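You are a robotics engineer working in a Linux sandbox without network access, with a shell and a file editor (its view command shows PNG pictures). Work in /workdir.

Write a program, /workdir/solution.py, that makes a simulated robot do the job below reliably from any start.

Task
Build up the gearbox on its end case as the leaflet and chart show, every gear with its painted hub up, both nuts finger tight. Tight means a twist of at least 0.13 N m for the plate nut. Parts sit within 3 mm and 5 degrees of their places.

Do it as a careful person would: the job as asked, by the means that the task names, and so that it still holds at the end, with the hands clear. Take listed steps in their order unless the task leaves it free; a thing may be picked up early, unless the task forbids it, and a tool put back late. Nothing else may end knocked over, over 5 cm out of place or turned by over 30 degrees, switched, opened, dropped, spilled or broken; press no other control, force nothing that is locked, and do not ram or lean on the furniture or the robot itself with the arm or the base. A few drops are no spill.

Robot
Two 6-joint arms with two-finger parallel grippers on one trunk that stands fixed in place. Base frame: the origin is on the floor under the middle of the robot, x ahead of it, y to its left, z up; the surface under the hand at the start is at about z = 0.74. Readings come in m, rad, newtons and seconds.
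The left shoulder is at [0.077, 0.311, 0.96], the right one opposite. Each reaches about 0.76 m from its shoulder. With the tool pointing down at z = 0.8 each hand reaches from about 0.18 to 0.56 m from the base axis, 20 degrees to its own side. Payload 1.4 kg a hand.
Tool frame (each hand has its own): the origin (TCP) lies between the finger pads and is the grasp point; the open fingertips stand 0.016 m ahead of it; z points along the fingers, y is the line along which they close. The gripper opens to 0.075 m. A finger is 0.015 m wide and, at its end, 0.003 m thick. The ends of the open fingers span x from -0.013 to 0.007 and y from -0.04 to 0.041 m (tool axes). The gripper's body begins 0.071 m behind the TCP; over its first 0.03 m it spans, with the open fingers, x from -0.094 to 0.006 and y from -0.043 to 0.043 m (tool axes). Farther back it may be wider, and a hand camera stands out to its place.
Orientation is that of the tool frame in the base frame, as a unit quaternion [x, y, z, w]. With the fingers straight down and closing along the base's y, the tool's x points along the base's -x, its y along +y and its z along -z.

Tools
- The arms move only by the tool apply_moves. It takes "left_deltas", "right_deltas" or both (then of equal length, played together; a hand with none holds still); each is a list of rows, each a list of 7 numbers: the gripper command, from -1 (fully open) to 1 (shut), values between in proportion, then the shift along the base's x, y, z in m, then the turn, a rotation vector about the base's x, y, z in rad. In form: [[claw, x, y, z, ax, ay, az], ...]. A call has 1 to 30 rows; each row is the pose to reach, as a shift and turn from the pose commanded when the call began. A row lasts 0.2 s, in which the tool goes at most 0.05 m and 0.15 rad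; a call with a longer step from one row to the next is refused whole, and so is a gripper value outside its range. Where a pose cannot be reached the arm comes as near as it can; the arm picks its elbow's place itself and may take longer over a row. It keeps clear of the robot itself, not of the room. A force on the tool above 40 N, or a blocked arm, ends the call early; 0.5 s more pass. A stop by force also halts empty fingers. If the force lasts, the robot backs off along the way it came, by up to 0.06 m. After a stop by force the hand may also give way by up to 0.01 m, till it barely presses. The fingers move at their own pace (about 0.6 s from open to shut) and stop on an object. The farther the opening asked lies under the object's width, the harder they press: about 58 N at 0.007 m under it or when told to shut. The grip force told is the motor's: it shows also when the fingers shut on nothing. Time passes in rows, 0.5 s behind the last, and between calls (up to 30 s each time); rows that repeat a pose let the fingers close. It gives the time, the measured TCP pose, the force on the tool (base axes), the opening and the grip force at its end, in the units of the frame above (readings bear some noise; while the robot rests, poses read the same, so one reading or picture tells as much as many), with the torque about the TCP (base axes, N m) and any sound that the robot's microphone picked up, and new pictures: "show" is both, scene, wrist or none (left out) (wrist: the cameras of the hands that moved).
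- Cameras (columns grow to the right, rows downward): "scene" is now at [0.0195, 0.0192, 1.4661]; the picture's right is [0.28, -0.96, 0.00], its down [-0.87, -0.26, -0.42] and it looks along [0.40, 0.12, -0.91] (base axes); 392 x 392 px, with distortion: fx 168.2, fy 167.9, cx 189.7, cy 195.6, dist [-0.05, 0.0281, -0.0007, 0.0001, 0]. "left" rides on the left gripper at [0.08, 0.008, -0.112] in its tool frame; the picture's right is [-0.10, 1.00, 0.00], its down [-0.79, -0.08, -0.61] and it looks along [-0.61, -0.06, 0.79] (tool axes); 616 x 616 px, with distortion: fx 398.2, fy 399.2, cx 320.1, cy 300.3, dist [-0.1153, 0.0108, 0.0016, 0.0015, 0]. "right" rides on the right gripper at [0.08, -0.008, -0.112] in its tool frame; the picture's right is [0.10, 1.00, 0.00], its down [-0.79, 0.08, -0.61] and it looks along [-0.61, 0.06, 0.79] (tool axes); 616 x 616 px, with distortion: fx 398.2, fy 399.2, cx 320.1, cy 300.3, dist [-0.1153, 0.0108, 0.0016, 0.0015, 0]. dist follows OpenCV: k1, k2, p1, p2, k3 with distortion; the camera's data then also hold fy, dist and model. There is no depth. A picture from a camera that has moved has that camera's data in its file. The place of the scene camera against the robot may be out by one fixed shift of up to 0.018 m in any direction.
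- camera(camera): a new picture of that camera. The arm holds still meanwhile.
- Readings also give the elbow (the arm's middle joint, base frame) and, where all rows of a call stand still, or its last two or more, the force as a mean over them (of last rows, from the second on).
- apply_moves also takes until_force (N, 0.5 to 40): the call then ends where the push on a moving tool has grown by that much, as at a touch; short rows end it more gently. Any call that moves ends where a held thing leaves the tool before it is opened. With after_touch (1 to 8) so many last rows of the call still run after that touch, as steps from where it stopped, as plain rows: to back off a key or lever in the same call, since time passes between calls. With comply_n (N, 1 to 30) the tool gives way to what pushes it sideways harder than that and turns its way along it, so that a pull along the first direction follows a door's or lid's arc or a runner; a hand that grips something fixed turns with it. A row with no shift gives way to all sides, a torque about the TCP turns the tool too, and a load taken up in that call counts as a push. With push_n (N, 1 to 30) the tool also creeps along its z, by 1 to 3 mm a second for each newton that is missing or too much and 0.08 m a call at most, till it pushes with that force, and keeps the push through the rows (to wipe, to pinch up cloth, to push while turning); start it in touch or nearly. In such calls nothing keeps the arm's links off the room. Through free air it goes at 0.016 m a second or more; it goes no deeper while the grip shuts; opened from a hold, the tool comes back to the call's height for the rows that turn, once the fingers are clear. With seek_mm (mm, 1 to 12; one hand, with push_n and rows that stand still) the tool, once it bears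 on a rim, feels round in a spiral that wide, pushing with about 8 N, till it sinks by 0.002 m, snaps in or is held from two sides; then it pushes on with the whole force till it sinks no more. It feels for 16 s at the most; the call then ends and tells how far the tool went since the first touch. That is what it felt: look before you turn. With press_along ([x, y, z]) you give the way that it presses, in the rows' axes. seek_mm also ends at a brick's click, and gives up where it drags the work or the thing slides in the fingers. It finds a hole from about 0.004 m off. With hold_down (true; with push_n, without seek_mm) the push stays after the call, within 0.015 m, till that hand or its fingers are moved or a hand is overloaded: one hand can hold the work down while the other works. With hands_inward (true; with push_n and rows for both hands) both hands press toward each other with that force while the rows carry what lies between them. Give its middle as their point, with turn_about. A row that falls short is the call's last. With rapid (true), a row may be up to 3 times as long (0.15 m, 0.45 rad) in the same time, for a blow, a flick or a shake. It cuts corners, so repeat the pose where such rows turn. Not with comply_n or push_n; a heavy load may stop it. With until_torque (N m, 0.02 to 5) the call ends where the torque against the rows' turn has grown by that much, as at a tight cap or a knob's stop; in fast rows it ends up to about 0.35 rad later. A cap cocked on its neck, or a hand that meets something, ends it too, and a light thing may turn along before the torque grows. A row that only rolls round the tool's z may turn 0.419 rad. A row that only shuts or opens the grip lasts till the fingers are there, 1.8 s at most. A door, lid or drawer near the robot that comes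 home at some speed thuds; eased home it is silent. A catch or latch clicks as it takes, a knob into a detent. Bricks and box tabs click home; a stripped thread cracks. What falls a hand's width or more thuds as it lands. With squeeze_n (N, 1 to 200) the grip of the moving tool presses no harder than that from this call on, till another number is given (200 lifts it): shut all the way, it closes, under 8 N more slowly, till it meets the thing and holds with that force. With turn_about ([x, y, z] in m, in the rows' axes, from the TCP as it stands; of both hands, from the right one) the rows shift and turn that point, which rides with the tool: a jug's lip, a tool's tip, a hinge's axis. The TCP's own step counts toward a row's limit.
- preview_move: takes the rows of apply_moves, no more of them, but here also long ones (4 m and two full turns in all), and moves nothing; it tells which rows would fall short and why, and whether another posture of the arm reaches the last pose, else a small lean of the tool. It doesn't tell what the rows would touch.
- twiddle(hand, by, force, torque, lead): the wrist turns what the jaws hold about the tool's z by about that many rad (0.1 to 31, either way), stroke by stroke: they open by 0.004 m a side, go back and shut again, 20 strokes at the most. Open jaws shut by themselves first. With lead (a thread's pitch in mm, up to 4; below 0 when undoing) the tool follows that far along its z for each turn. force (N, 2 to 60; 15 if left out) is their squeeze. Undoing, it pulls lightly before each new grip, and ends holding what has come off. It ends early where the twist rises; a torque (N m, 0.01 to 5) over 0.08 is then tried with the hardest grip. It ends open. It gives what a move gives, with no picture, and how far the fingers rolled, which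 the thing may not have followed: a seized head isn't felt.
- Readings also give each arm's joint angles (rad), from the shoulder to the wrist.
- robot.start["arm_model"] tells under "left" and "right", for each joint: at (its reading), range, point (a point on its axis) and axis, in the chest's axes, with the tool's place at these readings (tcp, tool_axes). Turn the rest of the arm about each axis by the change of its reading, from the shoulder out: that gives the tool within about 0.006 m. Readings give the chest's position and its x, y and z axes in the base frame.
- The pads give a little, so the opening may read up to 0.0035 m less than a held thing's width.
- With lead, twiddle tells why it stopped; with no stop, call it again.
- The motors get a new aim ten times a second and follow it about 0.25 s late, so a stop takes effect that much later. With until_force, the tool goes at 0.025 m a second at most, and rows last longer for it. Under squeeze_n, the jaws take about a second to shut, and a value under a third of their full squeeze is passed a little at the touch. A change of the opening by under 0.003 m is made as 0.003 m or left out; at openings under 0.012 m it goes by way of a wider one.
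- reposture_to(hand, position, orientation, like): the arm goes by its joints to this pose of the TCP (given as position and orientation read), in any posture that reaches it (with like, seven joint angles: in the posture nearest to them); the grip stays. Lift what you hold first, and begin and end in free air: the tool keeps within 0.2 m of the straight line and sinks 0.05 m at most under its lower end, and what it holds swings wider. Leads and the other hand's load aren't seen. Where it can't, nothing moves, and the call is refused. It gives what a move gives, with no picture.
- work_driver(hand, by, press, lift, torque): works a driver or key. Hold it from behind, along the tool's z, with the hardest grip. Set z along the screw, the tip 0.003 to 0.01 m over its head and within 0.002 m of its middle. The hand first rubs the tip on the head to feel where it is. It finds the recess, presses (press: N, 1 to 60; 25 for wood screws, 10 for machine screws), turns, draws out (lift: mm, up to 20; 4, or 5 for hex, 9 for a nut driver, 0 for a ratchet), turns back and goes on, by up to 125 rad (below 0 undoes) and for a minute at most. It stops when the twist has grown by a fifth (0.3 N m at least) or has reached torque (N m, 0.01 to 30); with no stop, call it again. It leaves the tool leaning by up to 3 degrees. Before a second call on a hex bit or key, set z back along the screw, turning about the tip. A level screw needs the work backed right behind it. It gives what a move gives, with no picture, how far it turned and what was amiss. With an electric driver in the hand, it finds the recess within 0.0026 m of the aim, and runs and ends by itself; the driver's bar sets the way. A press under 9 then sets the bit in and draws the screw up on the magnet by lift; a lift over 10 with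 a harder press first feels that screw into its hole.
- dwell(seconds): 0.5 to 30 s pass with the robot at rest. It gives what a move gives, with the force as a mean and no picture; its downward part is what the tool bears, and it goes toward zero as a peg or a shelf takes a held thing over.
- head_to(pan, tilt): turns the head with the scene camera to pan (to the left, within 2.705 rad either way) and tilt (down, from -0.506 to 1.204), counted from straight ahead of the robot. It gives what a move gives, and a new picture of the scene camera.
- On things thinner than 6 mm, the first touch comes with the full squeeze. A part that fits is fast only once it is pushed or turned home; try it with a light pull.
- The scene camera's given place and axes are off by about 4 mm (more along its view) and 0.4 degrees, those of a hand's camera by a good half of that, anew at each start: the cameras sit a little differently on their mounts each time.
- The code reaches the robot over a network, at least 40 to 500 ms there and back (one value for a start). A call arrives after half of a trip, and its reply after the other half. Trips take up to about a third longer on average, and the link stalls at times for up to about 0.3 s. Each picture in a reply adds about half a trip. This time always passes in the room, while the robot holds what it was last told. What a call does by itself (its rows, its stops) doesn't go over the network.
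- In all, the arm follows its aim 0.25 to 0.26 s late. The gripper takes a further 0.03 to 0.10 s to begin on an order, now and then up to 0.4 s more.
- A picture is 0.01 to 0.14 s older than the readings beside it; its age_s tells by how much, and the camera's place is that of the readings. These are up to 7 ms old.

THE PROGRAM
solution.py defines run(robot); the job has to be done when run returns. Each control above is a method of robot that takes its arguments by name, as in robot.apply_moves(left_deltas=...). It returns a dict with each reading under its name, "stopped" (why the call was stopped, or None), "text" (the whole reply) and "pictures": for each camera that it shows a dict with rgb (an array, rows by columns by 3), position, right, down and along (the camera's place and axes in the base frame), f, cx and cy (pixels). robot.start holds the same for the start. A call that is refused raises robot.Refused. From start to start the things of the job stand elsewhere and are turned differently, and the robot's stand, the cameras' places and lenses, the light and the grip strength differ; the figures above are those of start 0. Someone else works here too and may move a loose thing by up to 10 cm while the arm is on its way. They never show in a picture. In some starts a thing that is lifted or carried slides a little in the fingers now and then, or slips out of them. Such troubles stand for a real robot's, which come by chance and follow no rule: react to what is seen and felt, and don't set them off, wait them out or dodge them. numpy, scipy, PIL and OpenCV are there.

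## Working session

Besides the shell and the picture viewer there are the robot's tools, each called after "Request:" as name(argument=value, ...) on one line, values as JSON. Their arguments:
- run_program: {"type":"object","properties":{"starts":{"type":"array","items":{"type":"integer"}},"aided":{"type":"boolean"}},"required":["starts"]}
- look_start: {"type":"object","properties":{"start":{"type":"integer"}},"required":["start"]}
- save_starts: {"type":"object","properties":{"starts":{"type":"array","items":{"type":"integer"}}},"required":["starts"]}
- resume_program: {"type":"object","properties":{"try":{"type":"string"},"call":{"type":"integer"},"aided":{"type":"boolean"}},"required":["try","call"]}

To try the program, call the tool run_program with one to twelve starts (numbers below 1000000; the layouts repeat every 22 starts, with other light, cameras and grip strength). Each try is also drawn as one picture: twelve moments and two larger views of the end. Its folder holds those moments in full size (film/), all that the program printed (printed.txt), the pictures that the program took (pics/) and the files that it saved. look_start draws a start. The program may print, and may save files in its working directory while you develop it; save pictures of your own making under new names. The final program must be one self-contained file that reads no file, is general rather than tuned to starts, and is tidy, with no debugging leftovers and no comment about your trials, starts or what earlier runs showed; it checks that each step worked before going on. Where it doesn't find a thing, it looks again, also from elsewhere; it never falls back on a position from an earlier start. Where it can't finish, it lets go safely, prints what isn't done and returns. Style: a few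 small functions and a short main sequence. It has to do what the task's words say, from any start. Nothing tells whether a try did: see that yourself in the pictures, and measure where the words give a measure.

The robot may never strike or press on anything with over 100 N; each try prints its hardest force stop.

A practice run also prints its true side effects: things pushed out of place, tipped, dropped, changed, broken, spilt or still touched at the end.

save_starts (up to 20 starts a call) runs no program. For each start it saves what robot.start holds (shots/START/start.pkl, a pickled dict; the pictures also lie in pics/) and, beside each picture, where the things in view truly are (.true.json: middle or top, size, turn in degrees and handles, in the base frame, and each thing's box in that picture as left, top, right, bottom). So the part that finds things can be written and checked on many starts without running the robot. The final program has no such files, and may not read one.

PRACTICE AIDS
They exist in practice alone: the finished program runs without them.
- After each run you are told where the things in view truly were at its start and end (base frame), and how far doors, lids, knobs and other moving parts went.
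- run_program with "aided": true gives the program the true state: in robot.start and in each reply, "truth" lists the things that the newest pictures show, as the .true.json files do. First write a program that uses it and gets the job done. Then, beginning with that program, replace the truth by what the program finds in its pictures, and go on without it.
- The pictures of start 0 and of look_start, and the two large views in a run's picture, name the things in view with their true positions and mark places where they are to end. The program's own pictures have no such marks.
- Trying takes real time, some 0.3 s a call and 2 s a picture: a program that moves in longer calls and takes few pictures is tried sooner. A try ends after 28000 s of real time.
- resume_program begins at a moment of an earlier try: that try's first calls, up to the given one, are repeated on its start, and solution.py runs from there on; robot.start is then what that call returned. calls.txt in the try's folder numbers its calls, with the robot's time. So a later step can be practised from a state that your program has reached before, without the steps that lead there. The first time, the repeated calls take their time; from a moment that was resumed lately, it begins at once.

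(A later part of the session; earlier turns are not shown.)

```bash
cd /workdir; cat src/c_view.py src/d_find.py
```

```text
# ---------------------------------------------------------------- pictures

FINGER = np.array([[7, 0, 16], [7, 3, 16], [-4, 0, 16], [-4, 3, 16], [7, 0, -50], [7, 24, -50],
                   [-45, 0, -18], [-70, 0, -28], [-94, 0, -45], [-94, 22, -50]]) * MM
FINGERTIP = np.array([[5.1, 0.5, 15.7], [5.1, 2.8, 15.7], [-4.4, 0.3, 15.7], [6.6, 10, -15], [-30, 2, -5]]) * MM
FULL_OPENING, PALM_ROW = 0.075, 415
BENCH_TINT = np.array([1.0, 0.84, 0.53], np.float32)


def fingers(points, opening):
    """Points of one finger (across, outward, along) on both fingers, in the tool's frame."""
    return [(points + [0, opening / 2, 0]) * [1, way, 1] for way in (-1, 1)]


class View:
    """A hand camera's picture with the camera's pose."""

    def __init__(self, picture, model, q, play, load, opening):
        self.rgb, self.model, self.state = picture["rgb"], model, (q, play, load)
        self.focal, self.centre = np.array([picture["f"], picture["fy"]]), np.array([picture["cx"], picture["cy"]])
        self.lens, self.extra = np.array(picture["dist"], float), model.leftover(q)
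        self.update()
        self.clear = np.ones(self.rgb.shape[:2], np.uint8)
        for finger in fingers(FINGER, opening):
            self.hide(placed(self.tool(), finger))
        self.clear[PALM_ROW:] = 0
        self.clear = cv2.erode(self.clear, np.ones((7, 7)), borderValue=0)
        hue, saturation, value = cv2.split(cv2.cvtColor(self.rgb, cv2.COLOR_RGB2HSV))
        wood = (hue > 12) & (hue < 29) & (saturation > 70) & (saturation < 170) & (value > 120) & (self.clear > 0)
        self.white = np.median(self.rgb[wood], 0) / BENCH_TINT if wood.sum() > 2000 else np.full(3, 215.0)

    def update(self):
        self.pose, self.slopes = self.model.camera(*self.state, self.extra)

    def tool(self):
        return carried(self.pose, inverted(self.model.mount))

    def project(self, points):
        inner = (points - self.pose[0]) @ self.pose[1]
        x, y = np.clip(inner[:, :2] / np.maximum(inner[:, 2:], 1e-4), -1.3, 1.3).T
        (k1, k2, p1, p2), r2 = self.lens[:4], x * x + y * y
        scale = 1 + r2 * (k1 + k2 * r2) + 2 * p1 * y + 2 * p2 * x
        return np.c_[x * scale + p2 * r2, y * scale + p1 * r2] * self.focal + self.centre

    def rays(self, pixels):
        """Lines of sight in the camera's frame."""
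        flat = ((pixels - self.centre) / self.focal).reshape(-1, 1, 2)
        flat = cv2.undistortPointsIter(flat, np.eye(3), self.lens, None, None, (3, 30, 1e-8))
        return np.c_[flat[:, 0], np.ones(len(flat))]

    def on_bench(self, rays):
        way = rays @ self.pose[1].T
        return self.pose[0] + way * (self.pose[0][2] - BENCH) / np.maximum(-way[:, 2:], 1e-3)

    def sample(self, image, pixels):
        pixels = pixels.astype(np.float32)
        return cv2.remap(image, pixels[..., 0], pixels[..., 1], cv2.INTER_LINEAR)

    def hide(self, points):
        """Marks what lies behind a convex thing as not seen."""
        if ((points - self.pose[0]) @ self.pose[1][:, 2] > 0.02).all():
            cv2.fillConvexPoly(self.clear, cv2.convexHull(self.project(points).astype(np.int32)), 0)

    def sees(self, points):
        return self.sample(self.clear, self.project(points)[None])[0] > 0

    def colours(self):
        return self.rgb / self.white.astype(np.float32)

    def footprint(self):
        """Corners of the box round the part of the bench that is seen well."""
        eye, last = self.pose[0], self.rgb.shape[1] - 1
        reach = self.on_bench(self.rays(spread(np.linspace(0, last, 9), np.linspace(0, PALM_ROW, 5))))[:, :2] - eye[:2]
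        reach *= np.minimum(1, 2.1 * (eye[2] - BENCH) / length(reach))[:, None]
        return eye[:2] + reach.min(0), eye[:2] + reach.max(0)

    def from_above(self, corner, shape, cell, height=0.0):
        """The pixel under each cell of a level grid (rows along x, columns along y)."""
        grid = spread(corner[0] + cell * np.arange(shape[0]), corner[1] + cell * np.arange(shape[1]), [BENCH + height])
        return self.project(grid).reshape(shape[0], shape[1], 2).astype(np.float32)


def fingertip_shift(views):
    """How far the open fingertips lie from where the camera's given place puts them, in the tool's axes."""
    view, half = views[0], 16
    dark = -np.percentile([v.rgb.mean(2) for v in views], 70, axis=0).astype(np.float32)
    tips, found = [], []
    for finger in fingers(FINGERTIP, FULL_OPENING):
        outline = view.project(placed(view.tool(), finger))
        drawn = np.zeros(np.array(dark.shape) * 4, np.float32)
        cv2.fillConvexPoly(drawn, cv2.convexHull(np.rint(outline * 4 + 1.5).astype(np.int32)), 1)
        drawn = cv2.GaussianBlur(cv2.resize(drawn, dark.shape[::-1], interpolation=cv2.INTER_AREA), (0, 0), 1.0)
        x, y = outline[0].astype(int)
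        scores = cv2.matchTemplate(dark[y - 2 * half:y + 2 * half, x - 2 * half:x + 2 * half],
                                   drawn[y - half:y + half, x - half:x + half], cv2.TM_CCOEFF_NORMED)
        tips.append(finger[0])
        found.append(outline[0] + peak(scores)[0][::-1] - half)
    seen, slopes = jacobian(lambda d: view.project(placed(view.tool(), tips + d)).ravel(), np.zeros(3))
    return np.linalg.lstsq(slopes, np.ravel(found) - seen, rcond=None)[0]


def woodiness(colours):
    """From 0 to 1: how much a colour is like the bench top's, in light or shade."""
    r, g, b = cv2.split(np.log(colours / BENCH_TINT + 0.02))
    return np.exp(-((r - g) / 0.16) ** 4 - ((g - b - 0.02) / 0.22) ** 4 - ((g + 0.1) / 0.55) ** 4)


# ---------------------------------------------------------------- the map of the bench top's grain

class Grain:
    """The fine pattern of the bench top as one view shows it, on a level grid."""

    def __init__(self, view, cell):
        low, high = view.footprint()
        self.view, self.cell, self.first = view, cell, np.floor(low / cell).astype(int)
        self.pixels = view.from_above(self.first * cell, ((high - low) / cell).astype(int) + 2, cell)
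        colours = view.sample(cv2.GaussianBlur(view.colours(), (0, 0), 0.7), self.pixels)
        bare = ((woodiness(colours) > 0.3) & (view.sample(view.clear, self.pixels) > 0)).astype(np.uint8)
        bare = cv2.morphologyEx(bare, cv2.MORPH_CLOSE, disc(2 * MM / cell))
        self.bare = cv2.erode(bare, disc(8 * MM / cell), borderValue=0).astype(np.float32)
        grey = np.log(colours[..., 1:].mean(2) + 0.02) * self.bare
        fine, coarse = (cv2.GaussianBlur(grey, (0, 0), s) / (cv2.GaussianBlur(self.bare, (0, 0), s) + 1e-4)
                        for s in (1.0, 6.0))
        pattern = (fine - coarse) * self.bare
        self.image = pattern / (0.02 + cv2.GaussianBlur(pattern * pattern, (0, 0), 4.0) / 0.02)

    def window(self, image, first, size):
        """A square of the grid, with zeros where it lies outside this view's part."""
        row, column = first - self.first
        shift = np.float32([[1, 0, -column], [0, 1, -row]])
        return cv2.warpAffine(image, shift, (size, size), flags=cv2.INTER_NEAREST)

    def rays(self, cells):
        return self.view.rays(self.view.sample(self.pixels, (cells - self.first)[None, :, ::-1])[0])

    def match(self, other, within, size=40):
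        """The places that both views show, as a list of none or one link."""
        reach, pairs = int(within / self.cell) + 1, []
        low = np.maximum(self.first, other.first - reach)
        high = np.minimum(self.first + self.bare.shape, other.first + other.bare.shape + reach) - size
        for first in spread(*(np.arange(a, b, size * 2 // 3) for a, b in zip(low, high))):
            if self.window(self.bare, first, size).mean() < 0.5 or other.window(other.bare, first, size).mean() < 0.4:
                continue
            scores = cv2.matchTemplate(other.window(other.image, first - reach, size + 2 * reach),
                                       self.window(self.image, first, size), cv2.TM_CCORR_NORMED)
            at, score = peak(scores)
            if score > 0.45 and 0 < at.min() and at.max() < 2 * reach:
                pairs.append([first + (size - 1) / 2, first + (size - 1) / 2 + at - reach])
        if len(pairs) < 6:
            return []
        here, there = np.array(pairs).transpose(1, 0, 2)
        good = cv2.estimateAffine2D(here.copy(), there.copy(), ransacReprojThreshold=1.0 + reach / 20)[1].ravel() > 0
        return [(self.view, self.rays(here[good]), other.view, other.rays(there[good]))] if good.sum() >= 6 else []


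def disc(radius):
    return cv2.getStructuringElement(cv2.MORPH_ELLIPSE, (2 * int(round(radius)) + 1,) * 2)


def peak(scores):
    """Row and column of the highest score, between cells, and that score."""
    at = np.array(np.unravel_index(np.argmax(scores), scores.shape))
    top, fine = scores[tuple(at)], at.astype(float)
    for axis, step in enumerate(np.eye(2, dtype=int)):
        if 0 < at[axis] < scores.shape[axis] - 1:
            before, after = scores[tuple(at - step)], scores[tuple(at + step)]
            fine[axis] += (before - after) / (2 * (before - 2 * top + after) - 1e-9)
    return fine, top


def bench_spots(view, rays):
    """Where rays meet the bench, how that moves with the camera's shift and turn, and how far off it is."""
    spots = view.on_bench(rays)
    way = spots - view.pose[0]
    shift = np.eye(3)[:2] - way[:, :2, None] / way[:, 2, None, None] * UP
    return spots[:, :2], np.concatenate([shift, np.cross(way[:, None], shift)], 2), length(way)


def adjust(views, links, rounds, slack):
    """Fits the views' poses and their arms' models so that linked landmarks meet; other views stay put."""
    models = list({id(v.model): v.model for v in views}.values())
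    owns = {id(m): np.arange(30) + 30 * k for k, m in enumerate(models)}
    owns.update({id(v): np.arange(6) + 30 * len(models) + 6 * k for k, v in enumerate(views)})
    prior = block_diag(*[m.weight for m in models], *[np.diag(Model.SCATTER ** -2.0)] * len(views))
    x = np.concatenate([m.values for m in models] + [v.extra for v in views])
    mean = np.concatenate([m.mean for m in models] + [np.zeros(6)] * len(views))
    for k in range(rounds):
        H, g = prior.copy(), prior @ (x - mean)
        for a, rays_a, b, rays_b in links:
            (spots_a, slopes_a, far_a), (spots_b, slopes_b, far_b) = bench_spots(a, rays_a), bench_spots(b, rays_b)
            miss, sigma = spots_a - spots_b, np.hypot(far_a, far_b) / 500 + 0.3 * MM
            weight = 1 / np.hypot(sigma, length(miss) / max(1.0, slack * 0.5 ** k))
            D = np.concatenate([slopes_a, -slopes_b], 2)
            # Misses count in proportion to the cameras' height, or the whole map would shrink.
            D[:, :, [2, 8]] -= miss[:, :, None] / (a.pose[0][2] + b.pose[0][2] - 2 * BENCH)
            D = (D * weight[:, None, None]).reshape(-1, 12)
            chain = np.zeros((12, len(x)))
            for view, rows in ((a, chain[:6]), (b, chain[6:])):
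                if id(view) in owns:
                    rows[:, owns[id(view.model)]], rows[:, owns[id(view)]] = view.slopes, view.slopes[:, :6]
            H += chain.T @ (D.T @ D) @ chain
            g += chain.T @ (D.T @ (miss * weight[:, None]).ravel())
        x = x - np.linalg.solve(H, g)
        for model in models:
            model.values = x[owns[id(model)]]
        for view in views:
            view.extra = x[owns[id(view)]]
            view.update()
    doubt = np.linalg.inv(H)
    for model in models:
        model.mean, model.weight = model.values, np.linalg.inv(doubt[np.ix_(owns[id(model)], owns[id(model)])])
    for view in views:
        view.model.leftovers = np.vstack([np.r_[view.state[0], view.extra], view.model.leftovers])


def calibrate(views):
    """Learns both arms' true poses from views that overlap; gives the views' grain, to be the map."""
    models = list({id(v.model): v.model for v in views}.values())
    for model in models:
        model.mount = model.mount[0] - fingertip_shift([v for v in views if v.model is model]), model.mount[1]
    for cell, within in ((2.0, 60), (1.6, 12), (1.2, 4)):
        for view in views:
            view.update()
        grains = [Grain(view, cell * MM) for view in views]
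        links = [link for a, b in combinations(grains, 2) for link in a.match(b, within * MM)]
        for model in models:
            model.doubt()
        adjust(views, links, 10, within)
    return [Grain(view, cell * MM) for view in views]


def locate(view, grains):
    """Refines a new view's pose, and with it the arm's model, against the map."""
    grain, size = Grain(view, grains[0].cell), 400
    first = grain.first + np.array(grain.bare.shape) // 2 - size // 2
    own = grain.window(grain.bare, first, size)
    best = sorted(grains, key=lambda g: -(g.window(g.bare, first, size) * own).sum())[:5]
    links = [link for other in best for link in grain.match(other, 6 * MM)]
    adjust([view], links, 6, 6)
    return sum(len(link[1]) for link in links)


# ---------------------------------------------------------------- finding things

def band(inner, outer):
    return lambda x, y: (inner ** 2 <= x * x + y * y) & (x * x + y * y <= outer ** 2)


def frame(inner, outer):
    return lambda x, y: ~((abs(x) < inner[0]) & (abs(y) < inner[1])) & (abs(x) < outer[0]) & (abs(y) < outer[1])


def twin(shape, apart):
    return lambda x, y: shape(abs(x) - apart, y)


@dataclass(frozen=True)
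class Kind:
    """A kind of part: it is held by its neck, above its floor. Its looks are (height, colour class, area) in mm."""
    name: str
    radius: float
    height: float
    neck: float
    floor: float
    mass: float
    looks: tuple


def gear(paint, teeth):
    neck, floor, face = (15, 10, (10, "grey", band(17, teeth - 2))) if teeth > 20 else (teeth, 0, (5, "grey", band(14, 18)))
    return Kind(paint + " gear", (teeth + 1) * MM, 20 * MM, neck * MM, floor * MM, teeth ** 2 * 2.4e-4,
                ((20, paint, band(12.4, 14.8)), (20, "dark", band(0, 8)), (5, "wood", band(teeth + 7, teeth + 13)), face))


WHITE, YELLOW, GREEN, BLUE, ORANGE, RED = (gear(paint, teeth) for paint, teeth in (
    ("white", 18), ("yellow", 23), ("green", 27), ("blue", 31), ("orange", 35), ("red", 40)))
SLEEVE = Kind("sleeve", 14 * MM, 10 * MM, 14 * MM, 0, 0.02,
              ((10, "dark", band(10.8, 13.2)), (5, "wood", band(19, 25))))
HUB = Kind("brass hub", 28 * MM, 10 * MM, 28 * MM, 0, 0.15,
           ((10, "grey", band(12.5, 18.5)), (10, "brass", band(21.5, 26.5)), (5, "wood", band(34, 40))))
BEARING = Kind("bearing", 21 * MM, 12 * MM, 21 * MM, 0, 0.08,
               ((12.5, "pink", band(14.5, 18)), (12.5, "grey", band(10.8, 12)), (5, "wood", band(27, 33))))
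NUT = Kind("nut", 11.5 * MM, 13 * MM, 8.5 * MM, 3.5 * MM, 0.02,
           ((12.5, "dim", band(0, 3.8)), (12.5, "brass", band(6.3, 8.3)), (5, "wood", band(16, 22))))
PLATE = Kind("plate", 112 * MM, 10 * MM, 28 * MM, 0, 0.25,
             ((10, "grey", frame((54, 22), (106, 27))), (5, "wood", twin(band(0, 14), 29)),
              (5, "wood", frame((114, 34), (122, 42)))))
CASE = Kind("case", 150 * MM, 163 * MM, 0, 0, 0,
            ((5, "dark", frame((62, 118), (76, 126))), (5, "wood", frame((84, 134), (94, 144))),
             (20, "grey", frame((0, 0), (35, 90)))))


def ramp(values, low, high):
    return np.clip((values - low) / (high - low), 0, 1)


def colour_class(colours, name):
    """From 0 to 1: how well each colour fits the class of that name."""
    if name == "wood":
        return woodiness(colours)
    hue, saturation, value = cv2.split(cv2.cvtColor(colours, cv2.COLOR_RGB2HSV))

    def tinted(middle, width, least):
        near = ramp(abs((hue - middle + 180) % 360 - 180), width * 1.4, width * 0.8)
        return near * ramp(saturation, least - 0.1, least + 0.05) * ramp(value, 0.15, 0.3)

    if name in PAINTS:
        return tinted(*PAINTS[name])
    pale = ramp(saturation, 0.36, 0.22)
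    if name == "brass":
        golden = tinted(50, 16, 0.15) * ramp(value, 0.3, 0.45) * (1 - 0.8 * woodiness(colours))
        return np.maximum(golden, pale * ramp(value, 0.8, 1.0))
    return {"dark": ramp(value, 0.55, 0.35), "dim": ramp(value, 0.8, 0.45), "white": pale * ramp(value, 0.45, 0.65),
            "grey": np.maximum(pale, ramp(value, 0.4, 0.25))}[name]


PAINTS = {"red": (0, 12, 0.45), "pink": (0, 22, 0.25), "orange": (24, 10, 0.35), "yellow": (54, 10, 0.35),
          "green": (135, 35, 0.3), "blue": (220, 30, 0.3)}


class Plan:
    """The colour classes on the bench as seen from above, fused over views."""

    def __init__(self, views, low, high, cell):
        self.views, self.low, self.cell, self.open = views, np.array(low), cell, 1.0
        self.shape, self.sights, self.layers = tuple(((high - self.low) / cell).astype(int)), {}, {}

    def sight(self, view, height):
        """The part of the grid that a view covers, the pixels there and how well they are seen."""
        if (view, height) not in self.sights:
            first, last = (np.clip(((c - self.low) / self.cell).astype(int), 0, self.shape) for c in view.footprint())
            self.sights[view, height] = None
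            if (last > first + 1).all():
                corner, eye = self.low + first * self.cell, view.pose[0]
                pixels = view.from_above(corner, last - first, self.cell, height * MM)
                x, y = (corner[k] - eye[k] + self.cell * np.arange(last[k] - first[k]) for k in (0, 1))
                far = x[:, None] ** 2 + y ** 2 + (eye[2] - BENCH) ** 2
                weight = view.sample(view.clear, pixels) * ((eye[2] - BENCH) ** 2 / far) ** 2 * 0.1 / far
                self.sights[view, height] = np.s_[first[0]:last[0], first[1]:last[1]], pixels, weight.astype(np.float32)
        return self.sights[view, height]

    def layer(self, height, name):
        """A colour class at that height, and how well each cell is seen."""
        if (height, name) not in self.layers:
            total, seen = np.zeros(self.shape, np.float32), np.zeros(self.shape, np.float32)
            for view in self.views:
                if self.sight(view, height):
                    part, pixels, weight = self.sight(view, height)
                    total[part] += view.sample(colour_class(view.colours()[:PALM_ROW], name), pixels) * weight
                    seen[part] += weight
            self.layers[height, name] = total / (seen + 1e-9), np.minimum(seen / 0.02, 1)
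        return self.layers[height, name]

    def scores(self, kind, yaw=0.0):
        """From 0 to 1 for each cell: how much it looks like the middle of such a thing."""
        reach = int((kind.radius + 16 * MM) / self.cell)
        steps = np.arange(-reach, reach + 1) * self.cell / MM
        x, y = (spread(steps, steps) @ rot_z(yaw)[:2, :2]).T
        score = 1.0
        for height, name, area in kind.looks:
            kernel = area(x, y).reshape(len(steps), -1).astype(np.float32)
            share, seen = self.layer(height, name)
            fits, seen = (cv2.filter2D(image, -1, kernel / kernel.sum()) for image in (share * seen, seen))
            score = score * np.clip(fits / np.maximum(seen, 0.4 if name == "wood" else 0.7), 0, 1)
        return score

    def cells(self, points):
        """Column and row of these places."""
        return np.rint((np.asarray(points)[..., :2] - self.low) / self.cell).astype(np.int32)[..., ::-1]

    def places(self, mask):
        return self.low + np.argwhere(mask) * self.cell

    def bare(self):
        """Where the bench top is seen to be bare."""
        wood, seen = self.layer(5, "wood")
        return (wood * seen > 0.8).astype(np.uint8)

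    def bench(self):
        """The outline of the largest stretch of bench top, as corners."""
        _, labels, stats, _ = cv2.connectedComponentsWithStats(cv2.morphologyEx(self.bare(), cv2.MORPH_OPEN, disc(0.01 / self.cell)))
        return cv2.convexHull(self.places(labels == 1 + stats[1:, -1].argmax()).astype(np.float32))[:, 0]

    def within(self, outline, taken):
        """Keeps later finds inside an outline and off the discs (x, y, radius) that are taken."""
        self.open = cv2.fillConvexPoly(np.zeros(self.shape, np.float32), self.cells(outline), 1)
        for x, y, radius in taken:
            cv2.circle(self.open, self.cells((x, y)).tolist(), int(radius / self.cell), 0, -1)
        return self

    def find(self, kind, count=1, yaws=(0.0,)):
        """The best places for such things, as (score, position, yaw)."""
        all_scores = np.array([self.scores(kind, yaw) for yaw in yaws])
        scores, found = all_scores.max(0) * self.open, []
        for _ in range(count):
            at, score = peak(scores)
            row, column = np.rint(at).astype(int)
            found.append((score, self.low + at * self.cell, yaws[all_scores[:, row, column].argmax()]))
            cv2.circle(scores, (int(column), int(row)), int(1.5 * kind.radius / self.cell), 0, -1)
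        return found


# ---------------------------------------------------------------- measuring by edges

def arc(x, y, z, radius, middle=0.0, half=np.pi, count=28):
    """Points on a level circle, each with the edge's direction there."""
    a = middle + half * (2 * (np.arange(count) + 0.5) / count - 1)
    return np.c_[x + radius * np.cos(a), y + radius * np.sin(a), z + 0 * a, -np.sin(a), np.cos(a), 0 * a]


def segment(a, b, count):
    a, b = np.array(a), np.array(b)
    return np.c_[a + (b - a) * ((np.arange(count) + 0.5) / count)[:, None], np.tile((b - a) / length(b - a), (count, 1))]


def bearing_of(vector):
    return np.arctan2(vector[1], vector[0])


def flanks(x, y, low, high, radius, eye, count):
    """The two upright edges of a cylinder, as seen from `eye`."""
    way = eye[:2] - (x, y)
    angles = bearing_of(way) + np.arccos(min(1, radius / length(way))) * np.array([-1, 1])
    feet = np.c_[x + radius * np.cos(angles), y + radius * np.sin(angles)]
    return np.vstack([segment([*foot, low], [*foot, high], count) for foot in feet])


def rectangle(half_x, half_y, z, count):
    corners = np.array([[-1, -1, 1], [1, -1, 1], [1, 1, 1], [-1, 1, 1]]) * [half_x, half_y, z]
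    return np.vstack([segment(a, b, count) for a, b in zip(corners, np.roll(corners, -1, 0))])


def block_outline(half_x, half_y, height, eye):
    """The outline of a flat block: its foot on the sides that face the eye, its top on the others."""
    edges = rectangle(half_x, half_y, height, 20)
    edges[np.cross(eye - edges[:, :3], edges[:, 3:])[:, 2] > 0, 2] = 0
    return edges


def trace(view, points, directions, reach):
    """The strongest edge near each point: its pixel, its normal, and whether there is one."""
    pixels = view.project(points)
    along = view.project(points + directions * 1e-4) - pixels
    along /= length(along)[:, None] + 1e-12
    normals, steps = along[:, ::-1] * [-1, 1], np.arange(-reach - 1, reach + 1.1, 0.5)
    image = np.sqrt(view.colours())
    profile = sum(view.sample(image, (pixels + k * along)[:, None] + normals[:, None] * steps[:, None]) for k in (-1, 0, 1))
    slope, steps = length(profile[:, 2:] - profile[:, :-2]) / 3, steps[1:-1]
    best = (slope * np.exp(-0.8 * (steps / reach) ** 2))[:, 1:-1].argmax(1) + 1
    before, top, after = (slope[np.arange(len(best)), best + k] for k in (-1, 0, 1))
    offset = steps[best] + np.clip((before - after) / (2 * (before - 2 * top + after) - 1e-9), -1, 1) / 2
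    return pixels + normals * offset[:, None], normals, view.sees(points) & (top > 0.025) & (top >= np.maximum(before, after))


def fit_edges(views, outline, pose, doubt, reaches=(6, 3, 2)):
    """Shifts and turns a thing, within `doubt`, till its outline lies on edges; gives its pose and the share that does."""
    x, doubt = np.zeros(6), np.array(doubt) + 1e-6
    for reach in reaches:
        now, found = shifted(pose, x), []
        for view in views:
            edges = outline(placed(inverted(now), view.pose[0]))
            pixels, normals, good = trace(view, placed(now, edges[:, :3]), edges[:, 3:] @ now[1].T, reach)
            found.append((view, edges[good, :3], pixels[good], normals[good]))

        def misses(by):
            moved = shifted(pose, by)
            return np.concatenate([((v.project(placed(moved, p)) - at) * n).sum(1) for v, p, at, n in found])

        for _ in range(4):
            miss, slopes = jacobian(misses, x)
            weight = 1 / (1 + (miss / (reach / 4)) ** 2)
            x -= np.linalg.solve((slopes.T * weight) @ slopes + np.diag(doubt ** -2.0),
                                 slopes.T @ (weight * miss) + x / doubt ** 2)
    now = shifted(pose, x)
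    shown = sum(v.sees(placed(now, outline(placed(inverted(now), v.pose[0]))[:, :3])).sum() for v in views)
    return now, (abs(misses(x)) < 0.8).sum() / max(shown, 12)


def standing(position, yaw=0.0, height=0.0):
    return np.r_[position[:2], BENCH + height], rot_z(yaw)


Post = namedtuple("Post", "x y radius foot top")


def post(*sizes):
    return Post(*np.array(sizes) * MM)


SHORT, LEFT, RIGHT = post(-35.5, 49.5, 9.9, 30, 54), post(0, 29, 9.9, 30, 157), post(0, -29, 9.9, 30, 157)
PILLARS = [post(0, y, 11, 20, 143) for y in (92, -92)]
STUDS = [post(0, y, 4.9, 153, 163) for y in (92, -92)]


def case_outline(eye, covered=0.0):
    """The case's edges; the long shafts are hidden up to the height `covered`."""
    edges = [block_outline(78 * MM, 128 * MM, 8 * MM, eye)]
    for x, y, radius, foot, top in (LEFT, RIGHT):
        edges += [arc(x, y, top, 7.85 * MM), flanks(x, y, np.clip(covered, 70 * MM, top - 5 * MM), top - 3 * MM, radius, eye, 12)]
    for x, y, radius, foot, top in PILLARS:
        edges += [arc(x, y, top, 10 * MM, bearing_of(eye[:2] - (x, y)), 2.2), arc(x, y, STUDS[0].top, 4 * MM, count=14)]
    return np.vstack(edges + ([] if covered > SHORT.top else [arc(SHORT.x, SHORT.y, SHORT.top, 7.85 * MM)]))


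def part_outline(kind, eye):
    """A part's edges in its own frame: the origin under its middle, z up."""
    near = bearing_of(eye)

    def ring(z, radius, side=0, half=np.pi, x=0):
        return arc(x * MM, 0, z * MM, radius * MM, near + side * np.pi, half, int(9 * half))

    if kind is PLATE:
        holes = [ring(10, radius, x=x) for x, radius in ((29, 21.35), (-29, 21.35), (92, 5.15), (-92, 5.15))]
        return np.vstack([block_outline(108 * MM, 28 * MM, kind.height, eye)] + holes)
    if kind is NUT:
        corners = arc(0, 0, kind.height, kind.neck / np.cos(np.pi / 6), count=6)[:, :3]
        sides = [segment(a, b, 5) for a, b in zip(corners, np.roll(corners, -1, 0))]
        return np.vstack(sides + [ring(13, 5), ring(0, 11.5, 0, 1.4)])
    if kind is SLEEVE:
        edges, wall = [ring(9.85, 13.8, 1, 1.5), ring(9.85, 10.9, 0, 0.9)], (0.6, 9.85, 13.8)
    elif kind is HUB:
        edges, wall = [ring(10, 10.9), ring(10, 20), ring(10, 28)], (0, 10, 28)
    elif kind is BEARING:
        edges, wall = [ring(12, 10.9), ring(12, 13.2), ring(12, 19), ring(12, 21, 1, 1.5)], (0.3, 12, 21)
    else:
        edges, wall = [ring(20, 15.3), ring(20, 12), ring(19.15, 10.25, 1, 1.2)], (11.6, 20, 15.3)
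    if eye[2] - kind.height < 0.12 * length(eye):
        edges = [ring(wall[1], wall[2], 0, 1.4)]
    return np.vstack(edges + [ring(wall[0], wall[2], 0, 1.3), flanks(0, 0, *np.array(wall) * MM, eye, 5)])


def likeliest(view, outline, pose, moves):
    """The one of these shifts and turns of a thing that puts its outline on the most edges."""
    edges = outline(placed(inverted(pose), view.pose[0]))
    points, ways = edges[:, :3] @ pose[1].T, edges[:, 3:] @ pose[1].T
    along = view.project(pose[0] + points + ways * 1e-4) - view.project(pose[0] + points)
    along /= length(along)[:, None] + 1e-12
    moved = points @ Rotation.from_rotvec(moves[:, 3:]).as_matrix().transpose(0, 2, 1) + (pose[0] + moves[:, :3])[:, None]
    pixels = view.project(moved.reshape(-1, 3)).reshape(len(moves), -1, 2)
    image = cv2.GaussianBlur(np.sqrt(view.colours()), (0, 0), 0.8) / 8
    across, down = (view.sample(cv2.Sobel(image, -1, *way) * view.clear[..., None], pixels) for way in ((1, 0), (0, 1)))
    slope = length(down * along[:, :1] - across * along[:, 1:])
    return shifted(pose, moves[np.tanh(slope / 0.025).mean(1).argmax()])


def measure(view, part, pose, moves, doubt):
    """Where a part lies in a close picture, at or near this pose, and the share of its outline that was found."""
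    def outline(eye):
        return part_outline(part.kind, eye)

    stayed = fit_edges([view], outline, pose, doubt, (4, 3, 2))
    moved = fit_edges([view], outline, likeliest(view, outline, pose, moves), np.array(doubt) * 2, (3, 2, 2))
    return moved if moved[1] > stayed[1] + 0.08 else stayed
```

```bash
cd /workdir; cat src/e_arm.py src/f_plan.py
```

```text
# ---------------------------------------------------------------- moving an arm

STIFFNESS = np.array([80, 80, 80, 10, 10, 10.0])
SETTLING = np.array([0, 4, 4, 0, 1, 0]) * 1e-3


class Arm:
    """One arm: it keeps track of its commanded angles and moves to true poses."""

    def __init__(self, robot, hand):
        self.robot, self.hand, self.side = robot, hand, 1 if hand == "left" else -1
        start, picture = robot.start, robot.start["pictures"][hand]
        tool = np.array(start[hand + "_position"]), Rotation.from_quat(start[hand + "_orientation"]).as_matrix()
        axes = Rotation.from_matrix(np.array([picture[k] for k in ("right", "down", "along")]).T).as_matrix()
        self.model = Model(self.side, carried(inverted(tool), (np.array(picture["position"]), axes)))
        self.gap, self.held, self.view = FULL_OPENING, None, None
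        self.read(start)
        self.aim, self.adrift = self.q, True

    def read(self, reply):
        self.q, self.opening = np.delete(reply[self.hand + "_joint angles"], 2), reply[self.hand + "_gripper_width"]
        self.reply = reply

    def load(self):
        return self.held.kind.mass if self.held else 0.0

    def state(self):
        return self.q, np.clip((self.q - self.aim) / 0.008, -1, 1), self.load()

    def tool(self):
        return self.model.tool(*self.state())

    def droop(self, q):
        """How far the joints come to rest from their command."""
        return SETTLING + (self.model.torques(q, self.load()) - self.model.torques(q, 0)) / STIFFNESS

    def friction(self, q):
        """How far each joint's command must lead before it moves, signed so that the tool's shares cancel."""
        weight = abs(self.model.torques(q, self.load()))
        return np.array([8, 12 + 1.2 * weight[1], -14 - 1.3 * weight[2], 16, -14, 15]) * 1e-3

    def aim_for(self, pose):
        """The command that brings the tool to a true pose, or as near as the joints allow."""
        q = self.model.readings_for(pose, self.load())
        return np.clip(q - self.droop(q), Q_MIN + 0.025, Q_MAX - 0.025)

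    def play(self, aims, look=False, **options):
        """Commands these angles, a row each; False if the robot stopped or fell short."""
        for first in range(0, len(aims), 30):
            batch, origin = aims[first:first + 30], forward(self.side, self.aim)
            rows = [[1 - 2 * self.gap / FULL_OPENING, *difference(forward(self.side, q), origin)] for q in batch]
            show = "wrist" if look and first + 30 >= len(aims) else "none"
            reply = self.robot.apply_moves(**{self.hand + "_deltas": np.array(rows).tolist()}, show=show, **options)
            self.read(reply)
            done = not reply["stopped"] and "out of reach" not in reply["text"]
            self.aim = batch[-1] if done else self.q
            self.adrift |= not done or "push_n" in options
            if not done:
                break
        if look:
            shown = reply if show == "wrist" else self.robot.camera(camera=self.hand)
            self.view = View(shown["pictures"][self.hand], self.model, *self.state(), self.opening)
        return done

    def reposture(self, q):
        """Goes to these angles by a move that sets the command outright."""
        position, R = forward(self.side, q)
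        self.read(self.robot.reposture_to(hand=self.hand, position=position.tolist(), like=np.insert(q, 2, 0).tolist(),
                                          orientation=Rotation.from_matrix(R).as_quat().tolist()))
        self.aim, self.adrift = q, False

    def between(self, a, b, stride=0.04):
        """Even steps by the joints, each short enough for a row."""
        for count in range(1, 99):
            aims = np.linspace(a, b, count + 1)
            poses = [forward(self.side, q) for q in aims]
            steps = np.array([difference(*pair) for pair in zip(poses[1:], poses)])
            if length(steps[:, :3]).max() < stride and length(steps[:, 3:]).max() < 0.14:
                return list(aims[1:])

    def through(self, aims):
        """Rows from the present command through these."""
        return [q for a, b in zip([self.aim] + aims, aims) for q in self.between(a, b)]

    def line(self, start, pose, stride):
        """Commands that take the tool straight from one true pose to another."""
        way = difference(pose, start)
        count = int(max(length(way[:3]) / stride, length(way[3:]) / (4 * stride))) + 1
        return [self.aim_for(shifted(start, way * (k + 1) / count)) for k in range(count)]

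    def slide(self, pose, stride=15 * MM, fade=8, **options):
        """Goes straight to a pose, with a quiver that keeps the joints from sticking and fades at the end."""
        aims = self.through(self.line(self.tool(), pose, stride))
        aims += aims[-1:] * (len(aims) % 2)
        strengths = np.r_[[2.1] * len(aims), np.linspace(2.1, 1.3, fade), 0]
        quiver = [self.friction(aims[-1]) * strength * (-1) ** k for k, strength in enumerate(strengths)]
        return self.play(list(np.array(aims + aims[-1:] * (fade + 1)) + quiver), **options)

    def grip(self, gap, **options):
        self.gap = min(gap, FULL_OPENING)
        self.play([self.aim] * 3, **options)


# ---------------------------------------------------------------- keeping clear, and choosing grips

def finger_points():
    """Points over one finger's inner and outer face."""
    points = []
    for z, back in zip(np.linspace(16, -50, 10), (-4, -12, -21, -30, -39, -52, -72, -94, -94, -94)):
        for x in np.linspace(back, 6, int((6 - back) / 10) + 2):
            points += [(x, 0, z), (x, 3 + (16 - z) * 0.3 * np.interp(x, (back, 0), (0.3 if z > -35 else 1, 1)), z)]
    return np.array(points) * MM


FINGER_SKIN = finger_points()
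# Balls that fill the gripper's body, its camera and the wrist: x, y, z, radius.
BODY = np.r_[np.c_[spread(np.linspace(-88, 0, 9), np.linspace(-39, 39, 7), [-68, -86]), np.full(126, 7)],
             [(-44, 0, z, 36) for z in (-115, -140, -166)],
             [(x, y, z, 14) for x, z in ((25, -120), (50, -120), (84, -116), (84, -124)) for y in (-10, 10)]] * MM
LEANS = np.radians([0, 10, 20, 25, 30, 35, 40, 45, 50, 55])


def balls(side, pose, q, gap):
    """The hand and forearm as balls (x, y, z, radius) in the base frame."""
    skin = np.vstack(fingers(FINGER_SKIN, gap))
    elbow, wrist, palm = linkage(side, q)[1][2:5]
    limb = np.r_[np.linspace(elbow, wrist, 6), [(wrist + palm) / 2]]
    return np.c_[np.r_[placed(pose, np.r_[skin, BODY[:, :3]]), limb], np.r_[np.zeros(len(skin)), BODY[:, 3], [0.042] * 7]]


def clearance(balls, obstacles):
    """The least room between balls and upright cylinders (x, y, radius, top), or between bulky ones and the bench."""
    near = obstacles[cdist(obstacles[:, :2], balls[::9, :2]).min(1) < 0.16]
    beside, above = cdist(balls[:, :2], near[:, :2]) - near[:, 2], balls[:, 2:3] - BENCH - near[:, 3]
    room = np.hypot(np.maximum(beside, 0), np.maximum(above, 0)) + np.minimum(np.maximum(beside, above), 0)
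    room = np.minimum(room.min(1, initial=1.0), np.where(balls[:, 3] > 0, balls[:, 2] - BENCH, 1.0))
    return (room - balls[:, 3]).min()


def in_hand(kind, lean):
    """A part's pose in the tool's frame when it is held with this lean, the fingertips on its floor."""
    R = facing(0, lean)
    return inverted((np.array([3.5 * MM * (lean - 0.9), 0, kind.floor]) - R @ [5.5 * MM, 0, 16 * MM], R))


def holding(inner, place, yaw):
    """The tool's pose at which a held part stands upright at a place."""
    return carried((place, rot_z(yaw)), inverted(inner))


def raised(pose, by):
    return pose[0] + UP * by, pose[1]


@dataclass
class Site:
    """Where a part is taken or left. The jaws open by `spare` and meet one of its `flats`, if it has any;
    the hand comes down by `rise`, and may stop short by one of the `falls`."""
    pose: tuple
    obstacles: np.ndarray
    spare: float
    flats: int = 0
    rise: float = 40 * MM
    falls: tuple = (0.0,)


Grip = namedtuple("Grip", "cost arm inner yaw fall")


def cheapest(grips):
    return min(grips, key=lambda grip: grip.cost)


def strain(arm, pose):
    """How awkward a pose is for the arm."""
    q = arm.model.readings_for(pose)
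    return 0.05 / slack(q) + (q[4] - np.pi / 2) ** 2 + 0.1 * q[5] ** 2 if slack(q) > 0.05 else np.inf


def best_grip(arm, kind, inner, site):
    """The best heading for an arm that holds a part so at a site; its cost is infinite if there is none."""
    place, tries, best = site.pose[0], [], Grip(np.inf, arm, inner, 0, 0)
    yaws = bearing_of(place - arm.model.shoulder) + np.radians(np.arange(-105, 106, 7.5))
    if site.flats:
        yaws = bearing_of(site.pose[1][:, 0]) + np.arange(site.flats) * 2 * np.pi / site.flats
    lean = np.arccos(-inner[1][2, 2])
    for yaw in yaws:
        pose = holding(inner, place, yaw)
        tries.append((max(strain(arm, raised(pose, by)) for by in (0, site.rise)) + 2.5 * (lean - 0.4) ** 2, yaw, pose))
    for cost, yaw, pose in sorted(tries, key=lambda t: t[0]):
        for fall in site.falls:
            if cost + 20 * fall + 0.4 < best.cost:
                low = raised(pose, fall)
                room = clearance(balls(arm.side, low, arm.model.readings_for(low), 2 * kind.neck + site.spare), site.obstacles)
                if room > 3 * MM:
                    best = cheapest([best, Grip(cost + 20 * fall + 4 * MM / min(room, 10 * MM), arm, inner, yaw, fall)])
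    return best


def grips(arms, kind, site):
    """The possible ways to hold a part at a site, the best first."""
    ways = [best_grip(arm, kind, in_hand(kind, lean), site) for arm in arms for lean in LEANS]
    return sorted((grip for grip in ways if grip.cost < np.inf), key=lambda grip: grip.cost)


def route(arm, pose, obstacles):
    """Commands for a way to a pose that rises over everything in between, and the least room along it."""
    start, best = arm.tool(), (-1.0, None)
    for height, draw in spread([0.965, 1.0, 1.04], [0, 0.08, 0.16]):
        tops = []
        for position, R in (start, pose):
            out = (position - arm.model.shoulder) * [1, 1, 0]
            back = min(draw, max(length(out) - 0.35, 0)) * out / length(out)
            tops.append((np.r_[(position - back)[:2], max(height, position[2])], R))
        up, down = arm.line(start, tops[0], 0.035), [arm.aim_for(tops[1])] + arm.line(tops[1], pose, 0.035)
        aims, room = arm.through(up + down[:1] + down), 20 * MM
        for q in aims:
            tool = arm.model.tool(q + arm.droop(q))
            ends = min(length(tool[0] - end[0]) for end in (start, pose))
            body = np.vstack([balls(arm.side, tool, q, arm.opening)] + ([arm.held.balls(tool)] if arm.held else []))
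            room = min(room, clearance(body, obstacles) + max(0, 20 * MM - ends / 4))
        best = max(best, (room, aims), key=lambda b: b[0])
        if room > 19 * MM:
            break
    return best
```

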